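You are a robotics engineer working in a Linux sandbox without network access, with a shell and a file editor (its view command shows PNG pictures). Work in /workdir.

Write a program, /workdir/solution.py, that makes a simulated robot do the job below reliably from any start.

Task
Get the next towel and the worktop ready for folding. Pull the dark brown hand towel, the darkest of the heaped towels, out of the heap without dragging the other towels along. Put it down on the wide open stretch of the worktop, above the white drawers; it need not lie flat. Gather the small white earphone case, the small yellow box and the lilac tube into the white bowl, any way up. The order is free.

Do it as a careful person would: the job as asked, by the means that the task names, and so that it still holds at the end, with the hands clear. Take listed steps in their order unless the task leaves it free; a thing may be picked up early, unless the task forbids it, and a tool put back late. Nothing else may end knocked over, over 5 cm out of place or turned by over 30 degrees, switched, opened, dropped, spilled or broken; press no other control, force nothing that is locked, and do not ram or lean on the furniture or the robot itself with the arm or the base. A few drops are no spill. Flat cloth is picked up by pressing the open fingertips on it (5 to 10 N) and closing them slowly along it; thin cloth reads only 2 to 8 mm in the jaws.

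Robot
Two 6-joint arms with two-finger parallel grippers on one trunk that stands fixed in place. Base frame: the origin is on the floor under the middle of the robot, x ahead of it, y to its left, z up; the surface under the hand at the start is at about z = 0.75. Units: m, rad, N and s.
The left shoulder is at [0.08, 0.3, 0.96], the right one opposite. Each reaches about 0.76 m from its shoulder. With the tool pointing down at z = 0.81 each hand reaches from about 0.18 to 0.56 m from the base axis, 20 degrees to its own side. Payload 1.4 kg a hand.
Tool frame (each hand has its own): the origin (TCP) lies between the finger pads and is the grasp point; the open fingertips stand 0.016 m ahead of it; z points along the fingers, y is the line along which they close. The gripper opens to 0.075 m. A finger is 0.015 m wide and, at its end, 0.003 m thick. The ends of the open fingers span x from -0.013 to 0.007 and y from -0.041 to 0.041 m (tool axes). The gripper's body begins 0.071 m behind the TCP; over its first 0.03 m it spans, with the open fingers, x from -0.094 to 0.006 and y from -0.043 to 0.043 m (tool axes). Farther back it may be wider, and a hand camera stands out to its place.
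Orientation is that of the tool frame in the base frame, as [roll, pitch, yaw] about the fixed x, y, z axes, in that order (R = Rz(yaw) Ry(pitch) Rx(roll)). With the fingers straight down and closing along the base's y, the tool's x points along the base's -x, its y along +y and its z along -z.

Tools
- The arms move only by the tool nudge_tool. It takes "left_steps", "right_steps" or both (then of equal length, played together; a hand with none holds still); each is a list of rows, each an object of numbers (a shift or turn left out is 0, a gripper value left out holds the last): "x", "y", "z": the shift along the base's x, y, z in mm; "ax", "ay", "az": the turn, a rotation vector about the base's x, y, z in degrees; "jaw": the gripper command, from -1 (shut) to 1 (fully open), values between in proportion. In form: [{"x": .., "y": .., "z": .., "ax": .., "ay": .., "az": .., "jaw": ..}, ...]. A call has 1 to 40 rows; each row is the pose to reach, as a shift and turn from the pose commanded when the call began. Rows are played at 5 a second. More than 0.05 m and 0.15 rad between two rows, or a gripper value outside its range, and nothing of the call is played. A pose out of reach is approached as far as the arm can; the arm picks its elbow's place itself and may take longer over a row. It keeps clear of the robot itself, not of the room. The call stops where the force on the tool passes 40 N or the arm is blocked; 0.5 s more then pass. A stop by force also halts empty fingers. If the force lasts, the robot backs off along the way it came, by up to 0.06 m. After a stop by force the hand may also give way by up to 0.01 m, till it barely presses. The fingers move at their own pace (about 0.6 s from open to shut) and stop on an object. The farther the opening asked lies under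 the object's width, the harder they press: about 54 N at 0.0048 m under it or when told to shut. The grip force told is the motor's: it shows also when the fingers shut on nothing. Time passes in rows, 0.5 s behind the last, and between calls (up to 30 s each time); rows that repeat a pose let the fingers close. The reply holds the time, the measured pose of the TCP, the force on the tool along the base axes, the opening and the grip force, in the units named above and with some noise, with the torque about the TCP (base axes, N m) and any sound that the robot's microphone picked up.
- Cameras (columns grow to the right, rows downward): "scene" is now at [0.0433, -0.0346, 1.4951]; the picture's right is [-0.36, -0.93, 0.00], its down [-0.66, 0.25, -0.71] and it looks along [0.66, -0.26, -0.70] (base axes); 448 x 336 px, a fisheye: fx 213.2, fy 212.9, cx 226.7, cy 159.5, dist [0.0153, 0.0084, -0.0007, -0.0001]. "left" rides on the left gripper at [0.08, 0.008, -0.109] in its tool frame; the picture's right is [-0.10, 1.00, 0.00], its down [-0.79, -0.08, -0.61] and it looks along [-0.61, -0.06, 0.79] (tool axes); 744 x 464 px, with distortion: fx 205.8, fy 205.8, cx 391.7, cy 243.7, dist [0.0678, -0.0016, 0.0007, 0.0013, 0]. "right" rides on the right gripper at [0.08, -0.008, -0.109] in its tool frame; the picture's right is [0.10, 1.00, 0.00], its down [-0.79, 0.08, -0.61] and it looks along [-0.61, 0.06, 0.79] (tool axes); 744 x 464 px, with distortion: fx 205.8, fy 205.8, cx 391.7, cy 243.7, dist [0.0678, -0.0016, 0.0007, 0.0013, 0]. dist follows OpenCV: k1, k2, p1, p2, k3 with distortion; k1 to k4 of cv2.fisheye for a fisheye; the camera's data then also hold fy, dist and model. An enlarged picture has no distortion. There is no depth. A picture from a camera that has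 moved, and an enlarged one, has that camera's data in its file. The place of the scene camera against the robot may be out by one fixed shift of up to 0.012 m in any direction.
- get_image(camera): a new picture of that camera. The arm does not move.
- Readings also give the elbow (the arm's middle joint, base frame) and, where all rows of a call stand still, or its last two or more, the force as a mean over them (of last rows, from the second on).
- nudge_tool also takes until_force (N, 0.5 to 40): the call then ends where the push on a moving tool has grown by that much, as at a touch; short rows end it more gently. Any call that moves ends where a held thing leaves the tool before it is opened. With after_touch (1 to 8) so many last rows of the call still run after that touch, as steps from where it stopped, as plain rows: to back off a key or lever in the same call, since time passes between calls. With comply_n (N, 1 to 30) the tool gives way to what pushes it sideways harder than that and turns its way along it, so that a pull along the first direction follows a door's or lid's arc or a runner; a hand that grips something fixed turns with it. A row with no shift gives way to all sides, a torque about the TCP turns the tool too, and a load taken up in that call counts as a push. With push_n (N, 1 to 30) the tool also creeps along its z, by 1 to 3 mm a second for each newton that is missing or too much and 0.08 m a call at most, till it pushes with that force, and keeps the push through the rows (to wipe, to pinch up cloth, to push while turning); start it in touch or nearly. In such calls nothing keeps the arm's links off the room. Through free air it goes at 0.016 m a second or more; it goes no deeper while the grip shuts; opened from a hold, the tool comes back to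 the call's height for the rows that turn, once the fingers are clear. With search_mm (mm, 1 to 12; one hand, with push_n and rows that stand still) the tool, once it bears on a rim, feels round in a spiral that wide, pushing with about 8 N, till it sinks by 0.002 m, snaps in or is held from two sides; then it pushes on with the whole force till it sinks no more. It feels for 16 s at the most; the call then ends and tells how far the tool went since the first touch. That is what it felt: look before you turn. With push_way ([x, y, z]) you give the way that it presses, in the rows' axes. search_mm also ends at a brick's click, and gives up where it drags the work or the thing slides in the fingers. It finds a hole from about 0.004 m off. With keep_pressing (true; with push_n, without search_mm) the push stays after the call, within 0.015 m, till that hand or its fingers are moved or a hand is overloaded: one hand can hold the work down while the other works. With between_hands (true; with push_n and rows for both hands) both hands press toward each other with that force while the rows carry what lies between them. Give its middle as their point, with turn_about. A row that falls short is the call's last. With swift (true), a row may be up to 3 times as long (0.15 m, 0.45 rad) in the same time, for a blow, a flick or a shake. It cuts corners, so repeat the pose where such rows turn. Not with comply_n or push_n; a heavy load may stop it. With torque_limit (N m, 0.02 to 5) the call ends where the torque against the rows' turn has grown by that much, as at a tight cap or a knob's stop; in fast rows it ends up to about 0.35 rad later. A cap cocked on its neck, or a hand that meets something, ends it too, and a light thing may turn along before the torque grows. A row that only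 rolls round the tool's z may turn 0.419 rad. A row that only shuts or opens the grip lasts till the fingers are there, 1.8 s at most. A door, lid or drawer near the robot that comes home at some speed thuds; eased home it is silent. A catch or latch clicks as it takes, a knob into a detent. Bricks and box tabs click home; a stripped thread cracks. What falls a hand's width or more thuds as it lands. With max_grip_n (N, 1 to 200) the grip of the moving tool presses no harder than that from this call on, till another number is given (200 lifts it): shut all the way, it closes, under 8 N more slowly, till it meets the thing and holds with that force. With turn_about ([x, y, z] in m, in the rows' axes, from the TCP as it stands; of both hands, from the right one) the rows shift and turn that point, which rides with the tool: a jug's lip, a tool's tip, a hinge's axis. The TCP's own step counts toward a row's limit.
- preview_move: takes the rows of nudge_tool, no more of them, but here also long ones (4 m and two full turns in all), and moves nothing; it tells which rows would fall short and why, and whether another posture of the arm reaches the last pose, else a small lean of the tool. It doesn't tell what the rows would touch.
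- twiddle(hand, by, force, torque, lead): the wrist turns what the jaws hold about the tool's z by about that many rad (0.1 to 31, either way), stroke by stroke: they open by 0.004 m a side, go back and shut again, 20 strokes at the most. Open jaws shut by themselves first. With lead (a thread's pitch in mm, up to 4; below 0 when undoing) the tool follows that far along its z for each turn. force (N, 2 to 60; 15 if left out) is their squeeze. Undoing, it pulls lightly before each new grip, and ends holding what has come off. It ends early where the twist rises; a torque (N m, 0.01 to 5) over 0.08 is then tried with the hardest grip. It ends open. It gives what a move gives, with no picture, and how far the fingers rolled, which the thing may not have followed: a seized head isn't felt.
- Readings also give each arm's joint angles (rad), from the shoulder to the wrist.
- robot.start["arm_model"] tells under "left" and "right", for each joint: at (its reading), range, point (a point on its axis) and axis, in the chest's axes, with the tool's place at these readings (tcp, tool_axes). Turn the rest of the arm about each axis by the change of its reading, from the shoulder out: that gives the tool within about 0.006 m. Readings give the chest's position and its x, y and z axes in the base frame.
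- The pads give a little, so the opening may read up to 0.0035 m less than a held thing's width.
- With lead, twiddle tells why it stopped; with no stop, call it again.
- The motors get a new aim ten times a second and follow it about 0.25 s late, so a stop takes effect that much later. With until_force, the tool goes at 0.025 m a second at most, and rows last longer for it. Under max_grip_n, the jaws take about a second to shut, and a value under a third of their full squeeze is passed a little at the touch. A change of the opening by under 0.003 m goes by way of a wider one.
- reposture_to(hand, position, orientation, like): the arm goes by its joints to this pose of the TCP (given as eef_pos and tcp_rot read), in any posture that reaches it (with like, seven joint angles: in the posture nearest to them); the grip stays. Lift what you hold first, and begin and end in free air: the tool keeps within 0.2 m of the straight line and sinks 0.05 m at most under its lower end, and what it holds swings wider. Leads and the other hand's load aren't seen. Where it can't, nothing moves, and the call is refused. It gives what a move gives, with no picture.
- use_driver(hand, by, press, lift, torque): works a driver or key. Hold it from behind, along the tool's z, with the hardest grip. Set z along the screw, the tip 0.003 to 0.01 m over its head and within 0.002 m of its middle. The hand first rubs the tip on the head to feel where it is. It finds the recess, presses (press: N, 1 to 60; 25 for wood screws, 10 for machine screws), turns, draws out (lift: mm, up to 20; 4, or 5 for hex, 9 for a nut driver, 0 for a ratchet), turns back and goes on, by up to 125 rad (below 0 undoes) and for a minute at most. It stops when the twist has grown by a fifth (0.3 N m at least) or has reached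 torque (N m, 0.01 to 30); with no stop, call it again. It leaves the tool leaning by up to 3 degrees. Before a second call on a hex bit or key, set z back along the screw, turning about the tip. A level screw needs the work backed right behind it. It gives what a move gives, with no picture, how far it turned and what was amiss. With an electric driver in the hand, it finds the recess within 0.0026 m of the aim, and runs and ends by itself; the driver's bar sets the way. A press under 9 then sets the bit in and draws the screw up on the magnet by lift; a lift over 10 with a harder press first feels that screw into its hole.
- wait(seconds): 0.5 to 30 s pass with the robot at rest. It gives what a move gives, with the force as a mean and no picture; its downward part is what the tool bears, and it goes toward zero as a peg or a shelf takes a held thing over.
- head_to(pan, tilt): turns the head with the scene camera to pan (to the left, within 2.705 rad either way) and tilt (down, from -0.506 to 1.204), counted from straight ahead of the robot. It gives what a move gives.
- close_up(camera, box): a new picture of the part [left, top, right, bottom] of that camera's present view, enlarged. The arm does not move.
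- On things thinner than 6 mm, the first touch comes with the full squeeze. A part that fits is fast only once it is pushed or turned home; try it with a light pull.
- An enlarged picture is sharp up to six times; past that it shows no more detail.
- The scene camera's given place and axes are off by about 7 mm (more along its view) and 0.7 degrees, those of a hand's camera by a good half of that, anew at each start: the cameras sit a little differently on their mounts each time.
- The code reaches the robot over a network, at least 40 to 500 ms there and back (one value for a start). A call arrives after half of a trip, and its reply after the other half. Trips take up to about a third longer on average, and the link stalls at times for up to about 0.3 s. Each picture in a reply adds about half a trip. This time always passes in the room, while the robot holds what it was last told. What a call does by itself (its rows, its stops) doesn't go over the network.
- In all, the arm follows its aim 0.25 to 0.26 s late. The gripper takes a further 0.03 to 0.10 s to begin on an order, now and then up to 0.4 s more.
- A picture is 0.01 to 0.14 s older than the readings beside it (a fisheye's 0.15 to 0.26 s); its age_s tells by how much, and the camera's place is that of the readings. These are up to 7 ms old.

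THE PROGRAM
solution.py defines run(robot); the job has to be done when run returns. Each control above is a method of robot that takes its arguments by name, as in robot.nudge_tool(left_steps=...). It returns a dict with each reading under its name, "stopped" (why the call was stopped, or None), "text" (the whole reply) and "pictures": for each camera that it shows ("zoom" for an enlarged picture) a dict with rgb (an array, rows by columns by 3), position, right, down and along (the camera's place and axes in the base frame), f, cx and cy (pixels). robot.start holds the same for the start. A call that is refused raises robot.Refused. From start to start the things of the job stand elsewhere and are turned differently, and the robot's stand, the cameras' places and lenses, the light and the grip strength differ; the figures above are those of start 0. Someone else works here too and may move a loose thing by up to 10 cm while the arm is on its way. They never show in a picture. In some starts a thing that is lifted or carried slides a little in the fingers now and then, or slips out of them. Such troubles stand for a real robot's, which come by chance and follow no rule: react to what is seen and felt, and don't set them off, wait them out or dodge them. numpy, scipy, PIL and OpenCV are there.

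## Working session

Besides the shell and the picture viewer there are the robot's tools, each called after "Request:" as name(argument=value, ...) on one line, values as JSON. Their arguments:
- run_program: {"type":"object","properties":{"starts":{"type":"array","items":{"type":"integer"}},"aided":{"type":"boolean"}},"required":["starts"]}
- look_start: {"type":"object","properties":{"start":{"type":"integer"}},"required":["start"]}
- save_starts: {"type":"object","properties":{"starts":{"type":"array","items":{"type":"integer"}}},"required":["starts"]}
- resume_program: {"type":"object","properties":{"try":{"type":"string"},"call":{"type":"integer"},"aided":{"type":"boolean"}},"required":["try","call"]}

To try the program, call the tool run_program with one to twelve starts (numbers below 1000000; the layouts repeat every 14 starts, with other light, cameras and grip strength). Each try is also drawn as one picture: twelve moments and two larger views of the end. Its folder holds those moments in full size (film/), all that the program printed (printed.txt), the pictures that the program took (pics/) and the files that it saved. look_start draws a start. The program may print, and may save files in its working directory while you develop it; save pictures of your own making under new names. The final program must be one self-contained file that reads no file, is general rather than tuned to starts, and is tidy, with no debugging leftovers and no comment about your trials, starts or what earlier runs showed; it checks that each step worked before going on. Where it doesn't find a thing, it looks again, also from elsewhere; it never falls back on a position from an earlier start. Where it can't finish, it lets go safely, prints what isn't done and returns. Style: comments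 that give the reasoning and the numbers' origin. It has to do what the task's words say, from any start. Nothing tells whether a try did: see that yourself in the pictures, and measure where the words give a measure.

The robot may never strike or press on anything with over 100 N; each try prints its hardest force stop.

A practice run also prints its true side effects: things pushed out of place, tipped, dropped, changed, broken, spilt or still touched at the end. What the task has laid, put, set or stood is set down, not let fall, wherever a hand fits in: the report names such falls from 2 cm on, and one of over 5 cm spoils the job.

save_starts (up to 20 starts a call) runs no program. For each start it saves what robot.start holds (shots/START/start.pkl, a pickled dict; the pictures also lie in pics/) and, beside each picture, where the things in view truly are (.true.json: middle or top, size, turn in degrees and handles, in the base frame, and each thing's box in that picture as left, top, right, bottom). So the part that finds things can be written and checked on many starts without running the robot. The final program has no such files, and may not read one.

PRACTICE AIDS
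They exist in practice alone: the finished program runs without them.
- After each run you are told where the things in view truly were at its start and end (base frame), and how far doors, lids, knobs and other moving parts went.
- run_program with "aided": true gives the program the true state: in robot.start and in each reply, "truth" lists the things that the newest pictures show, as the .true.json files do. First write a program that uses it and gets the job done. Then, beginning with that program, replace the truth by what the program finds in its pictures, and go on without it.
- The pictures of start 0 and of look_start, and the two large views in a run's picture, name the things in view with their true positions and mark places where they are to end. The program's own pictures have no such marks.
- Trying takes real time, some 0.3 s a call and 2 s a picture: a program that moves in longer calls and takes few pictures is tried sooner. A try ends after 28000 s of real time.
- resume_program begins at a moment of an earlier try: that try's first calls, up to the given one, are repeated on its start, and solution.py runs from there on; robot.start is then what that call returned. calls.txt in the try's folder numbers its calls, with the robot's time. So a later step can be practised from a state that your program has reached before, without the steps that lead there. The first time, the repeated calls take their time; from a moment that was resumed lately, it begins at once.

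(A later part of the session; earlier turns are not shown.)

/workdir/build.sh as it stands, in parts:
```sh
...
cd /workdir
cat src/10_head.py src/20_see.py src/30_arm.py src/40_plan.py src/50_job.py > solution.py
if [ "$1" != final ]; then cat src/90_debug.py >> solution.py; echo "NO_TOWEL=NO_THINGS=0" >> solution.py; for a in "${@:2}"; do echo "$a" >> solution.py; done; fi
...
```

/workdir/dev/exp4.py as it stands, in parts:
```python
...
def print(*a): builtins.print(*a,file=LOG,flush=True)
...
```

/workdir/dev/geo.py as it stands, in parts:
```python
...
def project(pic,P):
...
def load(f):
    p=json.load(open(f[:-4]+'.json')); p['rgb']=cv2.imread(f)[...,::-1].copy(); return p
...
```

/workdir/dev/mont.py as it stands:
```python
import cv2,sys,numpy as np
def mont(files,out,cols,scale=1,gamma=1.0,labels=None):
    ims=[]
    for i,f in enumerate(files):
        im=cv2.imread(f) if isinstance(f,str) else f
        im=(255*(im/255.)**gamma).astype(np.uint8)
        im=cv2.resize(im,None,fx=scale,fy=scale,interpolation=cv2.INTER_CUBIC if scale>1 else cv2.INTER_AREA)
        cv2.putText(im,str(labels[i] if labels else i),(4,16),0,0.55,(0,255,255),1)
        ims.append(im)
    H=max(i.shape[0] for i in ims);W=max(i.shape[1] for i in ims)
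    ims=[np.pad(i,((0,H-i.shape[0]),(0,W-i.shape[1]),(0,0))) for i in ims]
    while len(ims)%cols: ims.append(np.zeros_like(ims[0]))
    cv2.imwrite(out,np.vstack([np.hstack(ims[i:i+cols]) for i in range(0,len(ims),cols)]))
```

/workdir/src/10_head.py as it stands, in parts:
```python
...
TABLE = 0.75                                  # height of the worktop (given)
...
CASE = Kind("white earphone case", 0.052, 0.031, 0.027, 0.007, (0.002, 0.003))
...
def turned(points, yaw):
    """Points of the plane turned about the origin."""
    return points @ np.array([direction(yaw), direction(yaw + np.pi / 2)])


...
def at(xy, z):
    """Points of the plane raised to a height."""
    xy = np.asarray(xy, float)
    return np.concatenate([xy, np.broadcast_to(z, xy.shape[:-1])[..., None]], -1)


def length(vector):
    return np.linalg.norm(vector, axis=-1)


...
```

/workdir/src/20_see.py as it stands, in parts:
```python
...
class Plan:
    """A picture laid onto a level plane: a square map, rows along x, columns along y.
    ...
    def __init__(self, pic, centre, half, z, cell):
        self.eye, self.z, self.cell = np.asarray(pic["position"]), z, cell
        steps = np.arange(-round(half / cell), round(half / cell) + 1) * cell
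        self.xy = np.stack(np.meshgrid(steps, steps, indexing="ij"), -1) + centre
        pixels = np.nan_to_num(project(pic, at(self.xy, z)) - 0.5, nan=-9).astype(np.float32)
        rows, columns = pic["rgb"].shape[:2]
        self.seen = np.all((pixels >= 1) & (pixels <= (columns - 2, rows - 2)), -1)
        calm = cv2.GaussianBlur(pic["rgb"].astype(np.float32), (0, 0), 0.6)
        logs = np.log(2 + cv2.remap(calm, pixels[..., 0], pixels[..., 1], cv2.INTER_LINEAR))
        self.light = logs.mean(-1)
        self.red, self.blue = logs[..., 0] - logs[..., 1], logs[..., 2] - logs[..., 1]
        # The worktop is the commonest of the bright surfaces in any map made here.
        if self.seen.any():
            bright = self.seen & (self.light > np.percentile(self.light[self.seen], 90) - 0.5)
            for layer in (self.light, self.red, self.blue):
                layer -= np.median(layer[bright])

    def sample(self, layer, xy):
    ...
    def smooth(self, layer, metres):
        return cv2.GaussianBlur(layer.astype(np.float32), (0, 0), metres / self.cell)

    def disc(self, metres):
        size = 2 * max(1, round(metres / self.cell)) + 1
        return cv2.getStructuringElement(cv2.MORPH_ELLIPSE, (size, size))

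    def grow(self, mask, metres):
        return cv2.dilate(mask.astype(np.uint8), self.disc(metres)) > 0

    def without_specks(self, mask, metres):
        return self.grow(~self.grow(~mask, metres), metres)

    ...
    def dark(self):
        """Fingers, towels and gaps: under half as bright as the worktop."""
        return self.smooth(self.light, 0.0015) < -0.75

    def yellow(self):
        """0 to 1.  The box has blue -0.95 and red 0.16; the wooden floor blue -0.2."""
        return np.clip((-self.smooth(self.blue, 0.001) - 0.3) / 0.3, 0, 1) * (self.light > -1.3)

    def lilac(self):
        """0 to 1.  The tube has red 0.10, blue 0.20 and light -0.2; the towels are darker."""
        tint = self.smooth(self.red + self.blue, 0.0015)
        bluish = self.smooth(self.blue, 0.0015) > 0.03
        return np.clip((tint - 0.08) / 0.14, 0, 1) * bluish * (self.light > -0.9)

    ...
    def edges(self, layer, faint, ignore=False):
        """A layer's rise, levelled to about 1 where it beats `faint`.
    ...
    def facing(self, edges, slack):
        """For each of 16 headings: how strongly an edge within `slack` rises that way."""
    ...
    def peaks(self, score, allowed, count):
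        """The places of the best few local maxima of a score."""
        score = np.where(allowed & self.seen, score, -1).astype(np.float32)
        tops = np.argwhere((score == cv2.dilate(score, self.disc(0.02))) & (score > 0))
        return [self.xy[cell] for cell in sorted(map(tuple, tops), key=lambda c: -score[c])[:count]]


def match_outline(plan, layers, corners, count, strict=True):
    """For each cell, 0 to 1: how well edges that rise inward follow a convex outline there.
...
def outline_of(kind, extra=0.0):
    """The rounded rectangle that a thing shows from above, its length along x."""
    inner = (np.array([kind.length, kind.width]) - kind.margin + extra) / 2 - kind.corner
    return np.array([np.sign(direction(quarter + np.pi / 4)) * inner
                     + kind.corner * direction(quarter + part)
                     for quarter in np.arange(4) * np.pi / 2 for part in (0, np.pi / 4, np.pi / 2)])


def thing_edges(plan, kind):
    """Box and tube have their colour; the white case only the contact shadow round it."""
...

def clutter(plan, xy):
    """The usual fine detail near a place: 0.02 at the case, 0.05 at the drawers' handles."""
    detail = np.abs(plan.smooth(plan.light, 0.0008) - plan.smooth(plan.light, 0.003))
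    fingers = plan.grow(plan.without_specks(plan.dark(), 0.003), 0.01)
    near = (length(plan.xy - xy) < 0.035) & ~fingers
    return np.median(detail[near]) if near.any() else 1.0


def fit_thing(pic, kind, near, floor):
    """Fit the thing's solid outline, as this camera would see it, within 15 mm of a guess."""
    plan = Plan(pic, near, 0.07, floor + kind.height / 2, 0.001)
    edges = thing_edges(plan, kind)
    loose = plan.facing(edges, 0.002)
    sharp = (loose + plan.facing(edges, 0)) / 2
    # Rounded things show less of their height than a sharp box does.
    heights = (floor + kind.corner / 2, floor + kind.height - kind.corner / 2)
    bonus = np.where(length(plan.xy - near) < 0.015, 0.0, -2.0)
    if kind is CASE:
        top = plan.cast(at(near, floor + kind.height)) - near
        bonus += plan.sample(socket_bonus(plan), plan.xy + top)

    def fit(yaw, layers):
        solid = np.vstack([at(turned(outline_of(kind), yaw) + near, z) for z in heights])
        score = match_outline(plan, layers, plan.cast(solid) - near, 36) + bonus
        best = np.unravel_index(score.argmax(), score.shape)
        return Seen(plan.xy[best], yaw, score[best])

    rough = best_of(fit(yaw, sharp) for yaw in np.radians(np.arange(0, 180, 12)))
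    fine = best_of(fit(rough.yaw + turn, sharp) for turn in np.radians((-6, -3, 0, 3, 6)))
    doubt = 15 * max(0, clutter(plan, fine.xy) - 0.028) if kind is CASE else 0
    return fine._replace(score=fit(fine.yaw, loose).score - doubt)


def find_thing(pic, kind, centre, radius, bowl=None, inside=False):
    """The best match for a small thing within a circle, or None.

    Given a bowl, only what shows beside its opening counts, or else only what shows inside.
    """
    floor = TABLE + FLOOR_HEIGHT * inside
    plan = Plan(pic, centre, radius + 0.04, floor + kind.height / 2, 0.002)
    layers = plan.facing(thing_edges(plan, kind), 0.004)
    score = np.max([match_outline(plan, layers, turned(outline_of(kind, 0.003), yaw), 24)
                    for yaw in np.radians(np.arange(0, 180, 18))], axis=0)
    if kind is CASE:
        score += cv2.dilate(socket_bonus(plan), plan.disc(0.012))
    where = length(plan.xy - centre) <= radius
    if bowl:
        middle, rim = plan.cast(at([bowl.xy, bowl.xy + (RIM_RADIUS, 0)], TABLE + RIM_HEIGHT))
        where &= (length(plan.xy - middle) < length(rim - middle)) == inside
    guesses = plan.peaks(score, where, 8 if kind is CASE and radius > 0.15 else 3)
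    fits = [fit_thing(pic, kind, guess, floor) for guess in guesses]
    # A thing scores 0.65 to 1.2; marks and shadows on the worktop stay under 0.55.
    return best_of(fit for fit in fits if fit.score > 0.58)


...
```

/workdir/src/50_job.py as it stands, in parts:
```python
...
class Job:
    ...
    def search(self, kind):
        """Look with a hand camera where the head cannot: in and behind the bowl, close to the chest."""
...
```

```bash
cd /workdir && cat > dev/t_case.py <<'E'
"""Real and false matches of the case, with and without the socket's bonus."""
import sys,glob,re,json,os; sys.path[:0]=['/workdir','/workdir/dev']
from geo import load
exec(''.join(open(f'/workdir/src/{f}.py').read() for f in('10_head','20_see')))
sb=socket_bonus
def pics(run):
    """(picture, hand z, true case place) for pictures taken while the case lies on the worktop"""
    files=sorted(glob.glob(run+'/pics/*.png'))[3:]; i=0; out=[]; case=None; z=None
    L=open(run+'/log.txt').read().split('\n')
    for k,l in enumerate(L):
        m=re.search(r'TRUTH white earphone case \[(.*?)\]',l)
        if m: case=np.array(m.group(1).split(','),float)
        m=re.search(r'rows at \[(.*?)\]',l)
        if m: z=float(m.group(1).split()[2])
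        if re.search(r'#\d+ (get_image|close_up)',l): out.append((files[i],z,case)); i+=1
    return out
if __name__=='__main__':
  for run in sorted(glob.glob('/workdir/runs/007_start*')):
    P=pics(run); row=[]
    for f,z,c in P[:3]:
        p=load(f); r=[]
        for b in (1,0):
            socket_bonus=(lambda plan: sb(plan)*b)
            s=find_thing(p,CASE,c[:2],0.04); r.append(f'{s.score:.2f}' if s else 'none')
        pl=Plan(p,c[:2],.07,.76,.002); raw=np.log(2+p['rgb'].astype(float)); u=project(p,at(c[:2]+[.04,.04],.75)).astype(int)
        row.append(f"{f[-9:-4]} {'/'.join(r)} tint {(raw[u[1]-3:u[1]+3,u[0]-3:u[0]+3,0]-raw[u[1]-3:u[1]+3,u[0]-3:u[0]+3,2]).mean():.2f}")
    print(run[-8:],' | '.join(row))
E
python3 dev/t_case.py
```

```text
7_start0 _zoom 1.13/0.84 tint 0.12 | right 0.81/none tint 0.05 | right 0.92/0.62 tint 0.05
7_start1 _zoom 1.07/0.77 tint 0.07 | right 1.19/0.89 tint 0.29 | right 0.98/0.68 tint 0.33
_start10 _zoom 1.19/0.89 tint 0.13 | right 1.12/0.82 tint 0.12 | right 1.16/0.86 tint 0.10
_start12 _zoom 1.13/0.83 tint 0.09 | _left 1.14/0.84 tint 0.11 | _left 0.90/0.60 tint 0.12
_start13 _zoom 1.16/0.86 tint 0.06 | _left 1.20/0.90 tint 0.11 | _left 1.17/0.87 tint 0.11
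7_start2 _zoom 1.16/0.86 tint 0.03 | right 0.96/0.66 tint -0.00 | right 0.91/0.61 tint 0.00
7_start3 _zoom 1.11/0.82 tint 0.06 | _left 1.16/0.86 tint 0.08 | _left 1.04/0.74 tint 0.08
7_start4 _zoom 1.13/0.83 tint 0.16 | _left 1.11/0.82 tint 0.03 | _left 0.83/none tint 0.03
7_start5 _zoom 1.19/0.89 tint 0.13 | _left 1.23/0.93 tint 0.05 | _left 1.19/0.89 tint 0.04
7_start7 _zoom 1.11/0.81 tint 0.04 | _left 1.15/0.85 tint 0.10 | _left 1.03/0.72 tint 0.10
7_start8 _zoom 1.14/0.84 tint 0.09 | right 1.12/0.82 tint 0.06 | right 1.00/0.70 tint 0.06
7_start9 _zoom 1.20/0.90 tint 0.07 | right 1.18/0.88 tint -0.01 | right 0.99/0.69 tint -0.03
```

```bash
cd /workdir && python3 - <<'E'
import re
def sub(f,a,b,n=1):
    s=open(f).read(); assert s.count(a)>=1,(f,a); open(f,'w').write(s.replace(a,b) if n==0 else s.replace(a,b,n))
f='src/20_see.py'
sub(f,"""        if self.seen.any():
            bright = self.seen & (self.light > np.percentile(self.light[self.seen], 90) - 0.5)
            for layer in (self.light, self.red, self.blue):
                layer -= np.median(layer[bright])
""","""        self.usual = np.zeros(3)
        if self.seen.any():
            bright = self.seen & (self.light > np.percentile(self.light[self.seen], 90) - 0.5)
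            for i, layer in enumerate((self.light, self.red, self.blue)):
                self.usual[i] = np.median(layer[bright])
                layer -= self.usual[i]
""")
sub(f,"""def find_thing(pic""",'''def over_floor(pic, xy):
    """Whether the wooden floor shows straight below a place, which is then off the worktop."""
    _, red, blue = Plan(pic, xy, 0.04, 0.15, 0.01).usual
    # The floor has red 0.2 and blue -0.2, the worktop and the cupboards both under 0.1.
    return red > 0.12 and 0.27 < red - blue < 0.7


def find_thing(pic''')
sub(f,"fits = [fit_thing(pic, kind, guess, floor) for guess in guesses]","fits = [fit_thing(pic, kind, guess, floor) for guess in guesses if not over_floor(pic, guess)]")
E
cat > dev/t_floor.py <<'E'
from t_case import *
import collections
S=collections.defaultdict(list)
for run in sorted(glob.glob('/workdir/runs/007_start*')):
    T=[l for l in open(run+'/log.txt') if 'TRUTH white bowl' in l][0]; b=np.array(re.search(r'bowl \[(.*?)\]',T).group(1).split(','),float)
    for f,z,c in pics(run)[:14]:
        p=load(f); cam=f.split('_')[-1]
        if 'start4' in run: fl=np.array([.2,.2])
        else: fl=np.array([.3,.22])
        pl=Plan(p,fl,.04,.15,.01)
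        if pl.seen.all() and 'zoom' in f: print(run[-8:],'floor',cam,pl.usual.round(2))
        if c[2]<.77 and np.linalg.norm(c[:2]-b[:2])>.1:
            u=Plan(p,c[:2],.04,.15,.01).usual
            if u[1]>.08: print('   real',run[-8:],f[-14:],u.round(2),over_floor(p,c[:2]))
run='/workdir/runs/007_start10/pics/'
for f,xy in (('023_zoom',(.505,.24)),('027_left',(.473,.195)),('031_left',(.438,.152)),('056_left',(.415,.134)),('058_left',(.385,.139)),('017_right',(.197,-.229))):
    p=load(run+f+'.png'); print(f,Plan(p,np.array(xy),.04,.15,.01).usual.round(2),find_thing(p,CASE,np.array(xy),.22 if 'zoom' not in f else .5))
E
cd dev && python3 t_floor.py
```

```text
7_start0 floor zoom.png [ 4.24  0.13 -0.13]
7_start0 floor zoom.png [ 4.24  0.13 -0.13]
7_start1 floor zoom.png [ 4.27  0.06 -0.12]
7_start1 floor zoom.png [ 4.27  0.06 -0.11]
7_start1 floor zoom.png [ 4.26  0.06 -0.12]
_start10 floor zoom.png [ 4.25  0.13 -0.15]
_start10 floor zoom.png [ 4.25  0.13 -0.15]
_start10 floor zoom.png [ 4.26  0.13 -0.14]
_start12 floor zoom.png [ 4.36  0.11 -0.13]
_start12 floor zoom.png [ 4.37  0.11 -0.12]
_start13 floor zoom.png [ 4.22  0.07 -0.12]
_start13 floor zoom.png [ 4.22  0.08 -0.13]
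7_start2 floor zoom.png [ 4.28  0.09 -0.11]
7_start2 floor zoom.png [ 4.29  0.09 -0.11]
7_start3 floor zoom.png [ 4.32  0.08 -0.14]
7_start3 floor zoom.png [ 4.33  0.08 -0.14]
7_start3 floor zoom.png [ 4.33  0.08 -0.13]
7_start4 floor zoom.png [ 3.64  0.03 -0.02]
7_start4 floor zoom.png [ 3.64  0.03 -0.02]
7_start5 floor zoom.png [ 4.35  0.13 -0.15]
7_start7 floor zoom.png [ 4.32  0.07 -0.08]
7_start8 floor zoom.png [ 4.23  0.12 -0.15]
7_start8 floor zoom.png [ 4.23  0.13 -0.14]
7_start9 floor zoom.png [ 4.23  0.11 -0.16]
7_start9 floor zoom.png [ 4.23  0.11 -0.16]
023_zoom [ 4.27  0.15 -0.2 ] Seen(xy=array([ 0.207, -0.075]), yaw=np.float64(1.5707963267948966), score=np.float64(0.6694921515882015))
027_left [0. 0. 0.] Seen(xy=array([0.473, 0.195]), yaw=np.float64(0.8377580409572782), score=np.float64(0.7297175179119222))
031_left [ 4.3   0.08 -0.17] Seen(xy=array([0.438, 0.151]), yaw=np.float64(0.8901179185171081), score=np.float64(0.7077900469303131))
056_left [ 4.21  0.08 -0.17] Seen(xy=array([0.415, 0.134]), yaw=np.float64(0.8377580409572782), score=np.float64(0.9089121222496033))
058_left [ 4.24  0.08 -0.15] Seen(xy=array([0.376, 0.092]), yaw=np.float64(0.8377580409572782), score=np.float64(0.7688442748039961))
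017_right [ 3.39 -0.01  0.01] Seen(xy=array([ 0.197, -0.229]), yaw=np.float64(0.5235987755982989), score=np.float64(0.7608350813388824))
```

```bash
cd /workdir && python3 - <<'E'
def sub(f,a,b):
    s=open(f).read(); assert s.count(a)==1,(f,a); open(f,'w').write(s.replace(a,b))
f='src/20_see.py'
sub(f,"""        self.usual = np.zeros(3)
""","")
sub(f,"""            for i, layer in enumerate((self.light, self.red, self.blue)):
                self.usual[i] = np.median(layer[bright])
                layer -= self.usual[i]
""","""            for layer in (self.light, self.red, self.blue):
                layer -= np.median(layer[bright])
""")
s=open(f).read(); a=s.index('def over_floor'); b=s.index('def find_thing'); s=s[:a]+s[b:]
s=s.replace(" if not over_floor(pic, guess)]","]"); open(f,'w').write(s)
E
cat > dev/t_false.py <<'E'
"""Collect real and false matches of the case with some features of their surroundings."""
from t_case import *
import pickle
out=[]
for run in sorted(glob.glob('/workdir/runs/007_start*')):
    for f,z,c in pics(run):
        p=load(f)
        if 'scene' in f or ('zoom' not in f and z<.81): continue
        centre,r=(np.array([.35,0]),.5) if 'zoom' in f else (np.array(p['position'][:2])+.1*np.array(p['along'][:2]),.25)
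        plan=Plan(p,centre,r+.04,TABLE+.0135,.002)
        layers=plan.facing(thing_edges(plan,CASE),.004)
        score=np.max([match_outline(plan,layers,turned(outline_of(CASE,.003),y),24) for y in np.radians(np.arange(0,180,18))],axis=0)+cv2.dilate(socket_bonus(plan),plan.disc(.012))
        for g in plan.peaks(score,length(plan.xy-centre)<=r,5):
            s=fit_thing(p,CASE,g,TABLE)
            if s.score>.5:
                real=length(s.xy-c[:2])<.03
                if real and (c[2]>.766): continue
                out.append((f,real,tuple(s)))
pickle.dump(out,open('/workdir/dev/false.pkl','wb')); print(len(out),sum(o[1] for o in out))
E
cd dev && time python3 t_false.py
```

```text
334 56
real	1m51.344s
user	1m56.538s
sys	0m0.949s
```

```bash
cd /workdir/dev && cat > t_false2.py <<'E'
from t_case import *
import pickle
from mont import mont
O=pickle.load(open('false.pkl','rb'))
O=[o for o in O if o[2][2]>.58]
ims=[];lab=[]
for f,real,(xy,yaw,sc) in sorted([o for o in O if not o[1]],key=lambda o:-o[2][2])[:70]+[o for o in O if o[1]][:14]:
    p=load(f); pl=Plan(p,xy,.07,TABLE+.0135,.001)
    u=np.nan_to_num(project(p,at(pl.xy,pl.z))-.5,nan=-9).astype(np.float32)
    ims.append(cv2.remap(p['rgb'][...,::-1].copy(),u[...,0],u[...,1],cv2.INTER_LINEAR)); lab.append(f"{sc:.2f}{'R' if real else ''} {f[-9:-4]}")
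print(len(O),sum(o[1] for o in O))
mont(ims,'/workdir/view/a.png',12,.9,.7,lab)
E
python3 t_false2.py
```

```text
242 55
```

View /workdir/view/a.png

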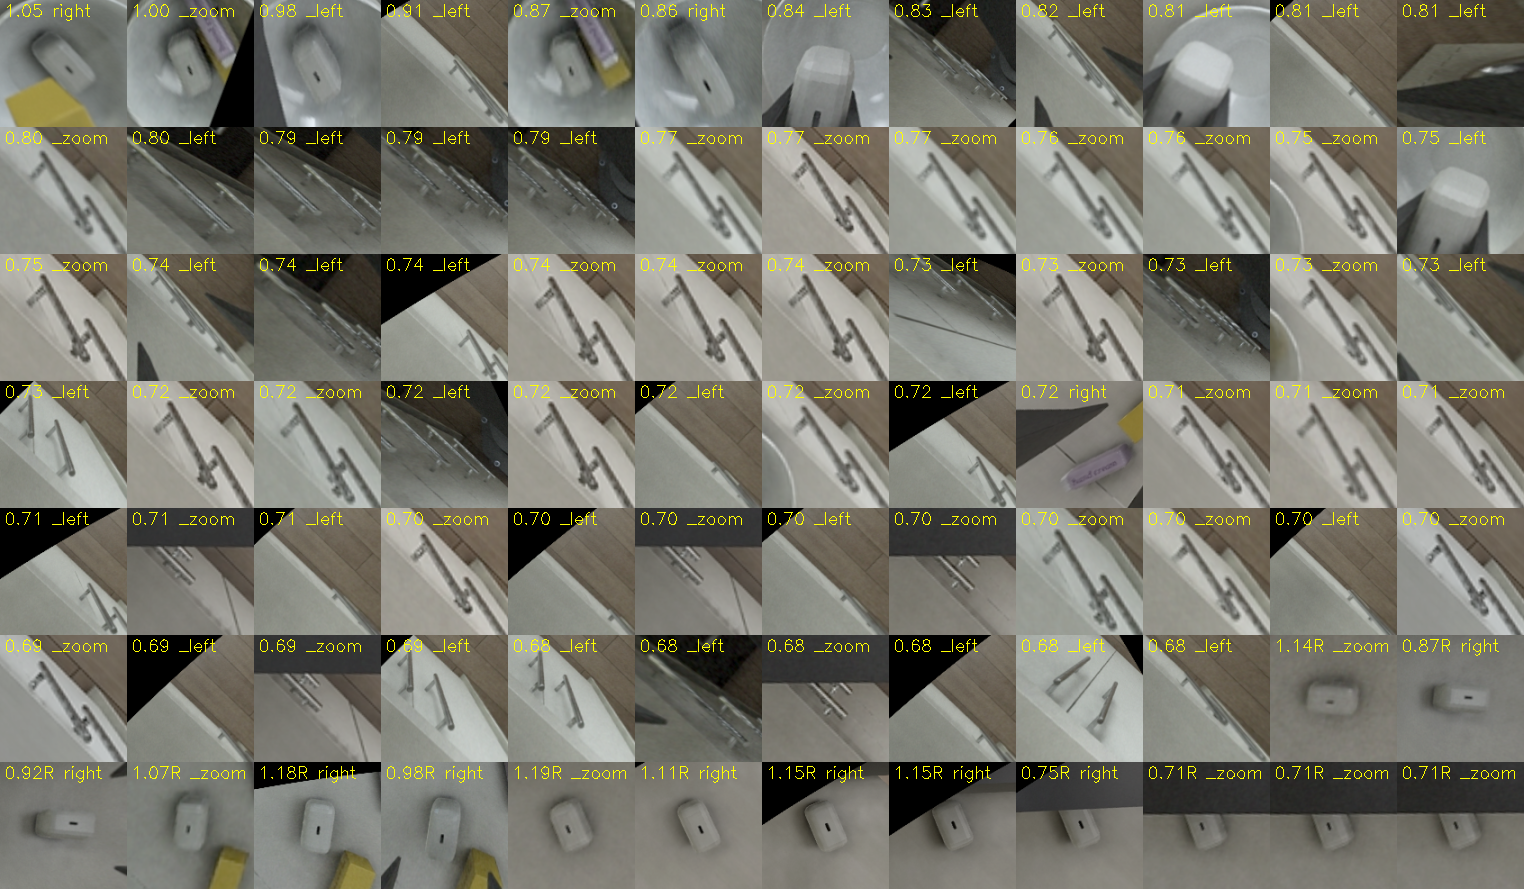

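```bash
cd /workdir/dev && cat > t_false3.py <<'E'
from t_case import *
import pickle
O=pickle.load(open('false.pkl','rb'))
F=[]
for f,real,(xy,yaw,sc) in O:
    if sc<.55: continue
    p=load(f); plan=Plan(p,xy,.07,TABLE+.0135,.001)
    coloured=plan.yellow()+plan.lilac()>.5
    hidden=plan.grow(plan.without_specks(plan.dark(),.003)|coloured|~plan.seen,.008)
    loc=np.abs(turned(plan.xy-xy,-yaw)); d=length(np.maximum(loc-[.02,.01],0))
    ring=(d>.022)&(d<.045)&~hidden
    if ring.sum()<50: ring=(d>.022)&(d<.045)
    detail=np.abs(plan.smooth(plan.light,.0008)-plan.smooth(plan.light,.003))
    mid=np.abs(plan.smooth(plan.light,.002)-plan.smooth(plan.light,.006))
    tint=plan.smooth(plan.red-plan.blue,.003)
    F.append((real,sc,ring.sum()/((d>.022)&(d<.045)).sum(),detail[ring].mean(),np.percentile(mid[ring],85),np.ptp(np.percentile(plan.smooth(plan.light,.002)[ring],[8,92])),np.ptp(np.percentile(tint[ring],[8,92])),f))
for real in(1,0):
    A=np.array([x[1:7] for x in F if x[0]==real]); print('real' if real else 'false',len(A)); print(np.percentile(A,[0,3,10,25,50,75,90,97,100],axis=0).round(3))
pickle.dump(F,open('feat.pkl','wb'))
for x in sorted([x for x in F if not x[0]],key=lambda x:x[4])[:14]: print(np.round(x[1:7],3),x[7][-32:])
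for x in sorted([x for x in F if x[0]],key=lambda x:-x[4])[:8]: print('R',np.round(x[1:7],3),x[7][-32:])
E
python3 t_false3.py
```

```text
real 56
[[0.575 0.429 0.004 0.013 0.126 0.016]
 [0.671 0.525 0.004 0.014 0.141 0.017]
 [0.711 0.532 0.005 0.014 0.16  0.022]
 [0.907 0.778 0.005 0.017 0.192 0.027]
 [1.093 0.943 0.006 0.02  0.245 0.036]
 [1.148 1.    0.007 0.023 0.343 0.049]
 [1.185 1.    0.008 0.028 0.458 0.062]
 [1.204 1.    0.01  0.037 0.503 0.094]
 [1.234 1.    0.024 0.079 0.77  0.098]]
false 217
[[0.551 0.244 0.006 0.019 0.115 0.027]
 [0.558 0.343 0.009 0.032 0.234 0.032]
 [0.573 0.495 0.014 0.041 0.292 0.046]
 [0.6   0.602 0.02  0.048 0.492 0.055]
 [0.644 0.671 0.025 0.071 0.6   0.086]
 [0.703 0.781 0.035 0.117 0.752 0.308]
 [0.753 0.855 0.041 0.133 0.865 0.331]
 [0.836 0.971 0.046 0.153 0.894 0.345]
 [1.051 1.    0.089 0.211 0.97  0.478]]
[0.557 0.688 0.008 0.019 0.194 0.052] ns/007_start8/pics/062_right.png
[0.558 0.681 0.007 0.024 0.115 0.027] uns/007_start4/pics/051_left.png
[0.636 0.94  0.01  0.028 0.307 0.054] ns/007_start13/pics/021_left.png
[0.84  0.852 0.011 0.029 0.336 0.063] uns/007_start4/pics/021_left.png
[0.668 0.554 0.009 0.03  0.244 0.031] ns/007_start10/pics/023_zoom.png
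[0.729 0.516 0.015 0.031 0.13  0.029] ns/007_start10/pics/126_left.png
[0.683 0.553 0.009 0.031 0.244 0.032] ns/007_start10/pics/043_zoom.png
[0.748 0.795 0.008 0.032 0.268 0.053] uns/007_start3/pics/064_left.png
[0.673 0.553 0.009 0.032 0.233 0.034] ns/007_start10/pics/176_zoom.png
[0.702 0.555 0.009 0.032 0.237 0.032] ns/007_start10/pics/005_zoom.png
[0.66  0.555 0.009 0.033 0.236 0.031] ns/007_start10/pics/107_zoom.png
[0.674 0.555 0.009 0.033 0.241 0.029] ns/007_start10/pics/075_zoom.png
[0.642 0.387 0.014 0.033 0.621 0.037] ns/007_start10/pics/064_left.png
[0.596 0.468 0.009 0.034 0.285 0.034] ns/007_start10/pics/179_zoom.png
R [0.575 0.609 0.024 0.079 0.77  0.07 ] ns/007_start12/pics/012_left.png
R [0.895 0.827 0.011 0.039 0.461 0.058] ns/007_start12/pics/012_left.png
R [1.182 0.625 0.008 0.035 0.163 0.027] ns/007_start1/pics/009_right.png
R [1.103 0.915 0.006 0.032 0.191 0.032] s/007_start12/pics/027_right.png
R [0.756 0.429 0.006 0.031 0.493 0.093] s/007_start10/pics/141_right.png
R [0.829 0.797 0.007 0.03  0.398 0.098] uns/007_start4/pics/013_left.png
R [1.136 0.943 0.009 0.027 0.339 0.028] ns/007_start12/pics/009_left.png
R [0.981 0.827 0.008 0.027 0.172 0.026] ns/007_start1/pics/012_right.png
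```

```bash
cd /workdir && python3 - <<'E'
f='src/20_see.py'
s=open(f).read(); a=s.index('def clutter'); b=s.index('def fit_thing')
s=s[:a]+'''def clutter(plan, seen):
    """The fine detail in a ring 22 to 45 mm round the case, leaving out the fingers and things.

    It is under 0.011 on the worktop, and about 0.025 at the drawers' handles and edges.
    """
    detail = np.abs(plan.smooth(plan.light, 0.0008) - plan.smooth(plan.light, 0.003))
    known = plan.without_specks(plan.dark(), 0.003) | (plan.yellow() + plan.lilac() > 0.5)
    away = length(np.maximum(np.abs(turned(plan.xy - seen.xy, -seen.yaw)) - (0.02, 0.01), 0))
    ring = (away > 0.022) & (away < 0.045) & ~plan.grow(known | ~plan.seen, 0.008)
    return detail[ring].mean() if ring.any() else 0.03


'''+s[b:]
s=s.replace("doubt = 15 * max(0, clutter(plan, fine.xy) - 0.028) if kind is CASE else 0","doubt = 25 * max(0, clutter(plan, fine) - 0.01) if kind is CASE and floor == TABLE else 0")
open(f,'w').write(s)
E
cd dev && cat > t_false4.py <<'E'
from t_case import *
import pickle
O=pickle.load(open('false.pkl','rb'))
R=[(real,sc,fit_thing(load(f),CASE,xy,TABLE).score,f,xy) for f,real,(xy,yaw,sc) in O]
print('real',np.percentile([r[2] for r in R if r[0]],[0,3,10,25,50,100]).round(2))
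for r in sorted([r for r in R if not r[0]],key=lambda r:-r[2])[:28]: print(np.round(r[1:3],2),r[3][-30:],r[4].round(2))
E
python3 t_false4.py
```

```text
real [0.22 0.66 0.71 0.9  1.09 1.23]
[1.05 1.05] /007_start2/pics/039_right.png [0.49 0.11]
[1.   1.01] s/007_start1/pics/076_zoom.png [0.61 0.  ]
[0.98 0.9 ] s/007_start9/pics/031_left.png [0.57 0.03]
[0.87 0.88] s/007_start1/pics/073_zoom.png [0.61 0.  ]
[0.84 0.83] s/007_start4/pics/021_left.png [0.37 0.21]
[0.75 0.75] s/007_start3/pics/064_left.png [0.54 0.11]
[0.59 0.73] s/007_start9/pics/034_left.png [0.58 0.03]
[0.86 0.73] /007_start1/pics/035_right.png [0.63 0.02]
[0.7 0.7] /007_start10/pics/005_zoom.png [ 0.21 -0.08]
[0.67 0.7 ] /007_start10/pics/176_zoom.png [ 0.21 -0.08]
[0.68 0.7 ] /007_start10/pics/043_zoom.png [ 0.21 -0.08]
[0.67 0.7 ] /007_start10/pics/075_zoom.png [ 0.21 -0.08]
[0.72 0.7 ] 007_start10/pics/143_right.png [ 0.43 -0.23]
[0.67 0.69] /007_start10/pics/023_zoom.png [ 0.21 -0.08]
[0.66 0.69] /007_start10/pics/107_zoom.png [ 0.21 -0.08]
[0.68 0.62] /007_start10/pics/027_left.png [0.55 0.27]
[0.81 0.61] s/007_start5/pics/020_left.png [0.48 0.05]
[0.58 0.61] /007_start10/pics/100_left.png [0.58 0.36]
[0.6  0.59] /007_start10/pics/179_zoom.png [ 0.21 -0.08]
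[0.83 0.58] /007_start10/pics/069_left.png [0.26 0.01]
[0.73 0.58] /007_start10/pics/126_left.png [0.5  0.22]
[0.64 0.58] /007_start13/pics/021_left.png [0.55 0.01]
[0.51 0.58] 007_start10/pics/143_right.png [ 0.45 -0.13]
[0.58 0.58] 007_start10/pics/143_right.png [ 0.42 -0.22]
[0.68 0.58] /007_start10/pics/086_left.png [0.58 0.34]
[0.54 0.56] s/007_start9/pics/034_left.png [ 0.43 -0.04]
[0.56 0.56] /007_start8/pics/062_right.png [ 0.45 -0.17]
[0.66 0.56] s/007_start2/pics/068_zoom.png [0.23 0.03]
```

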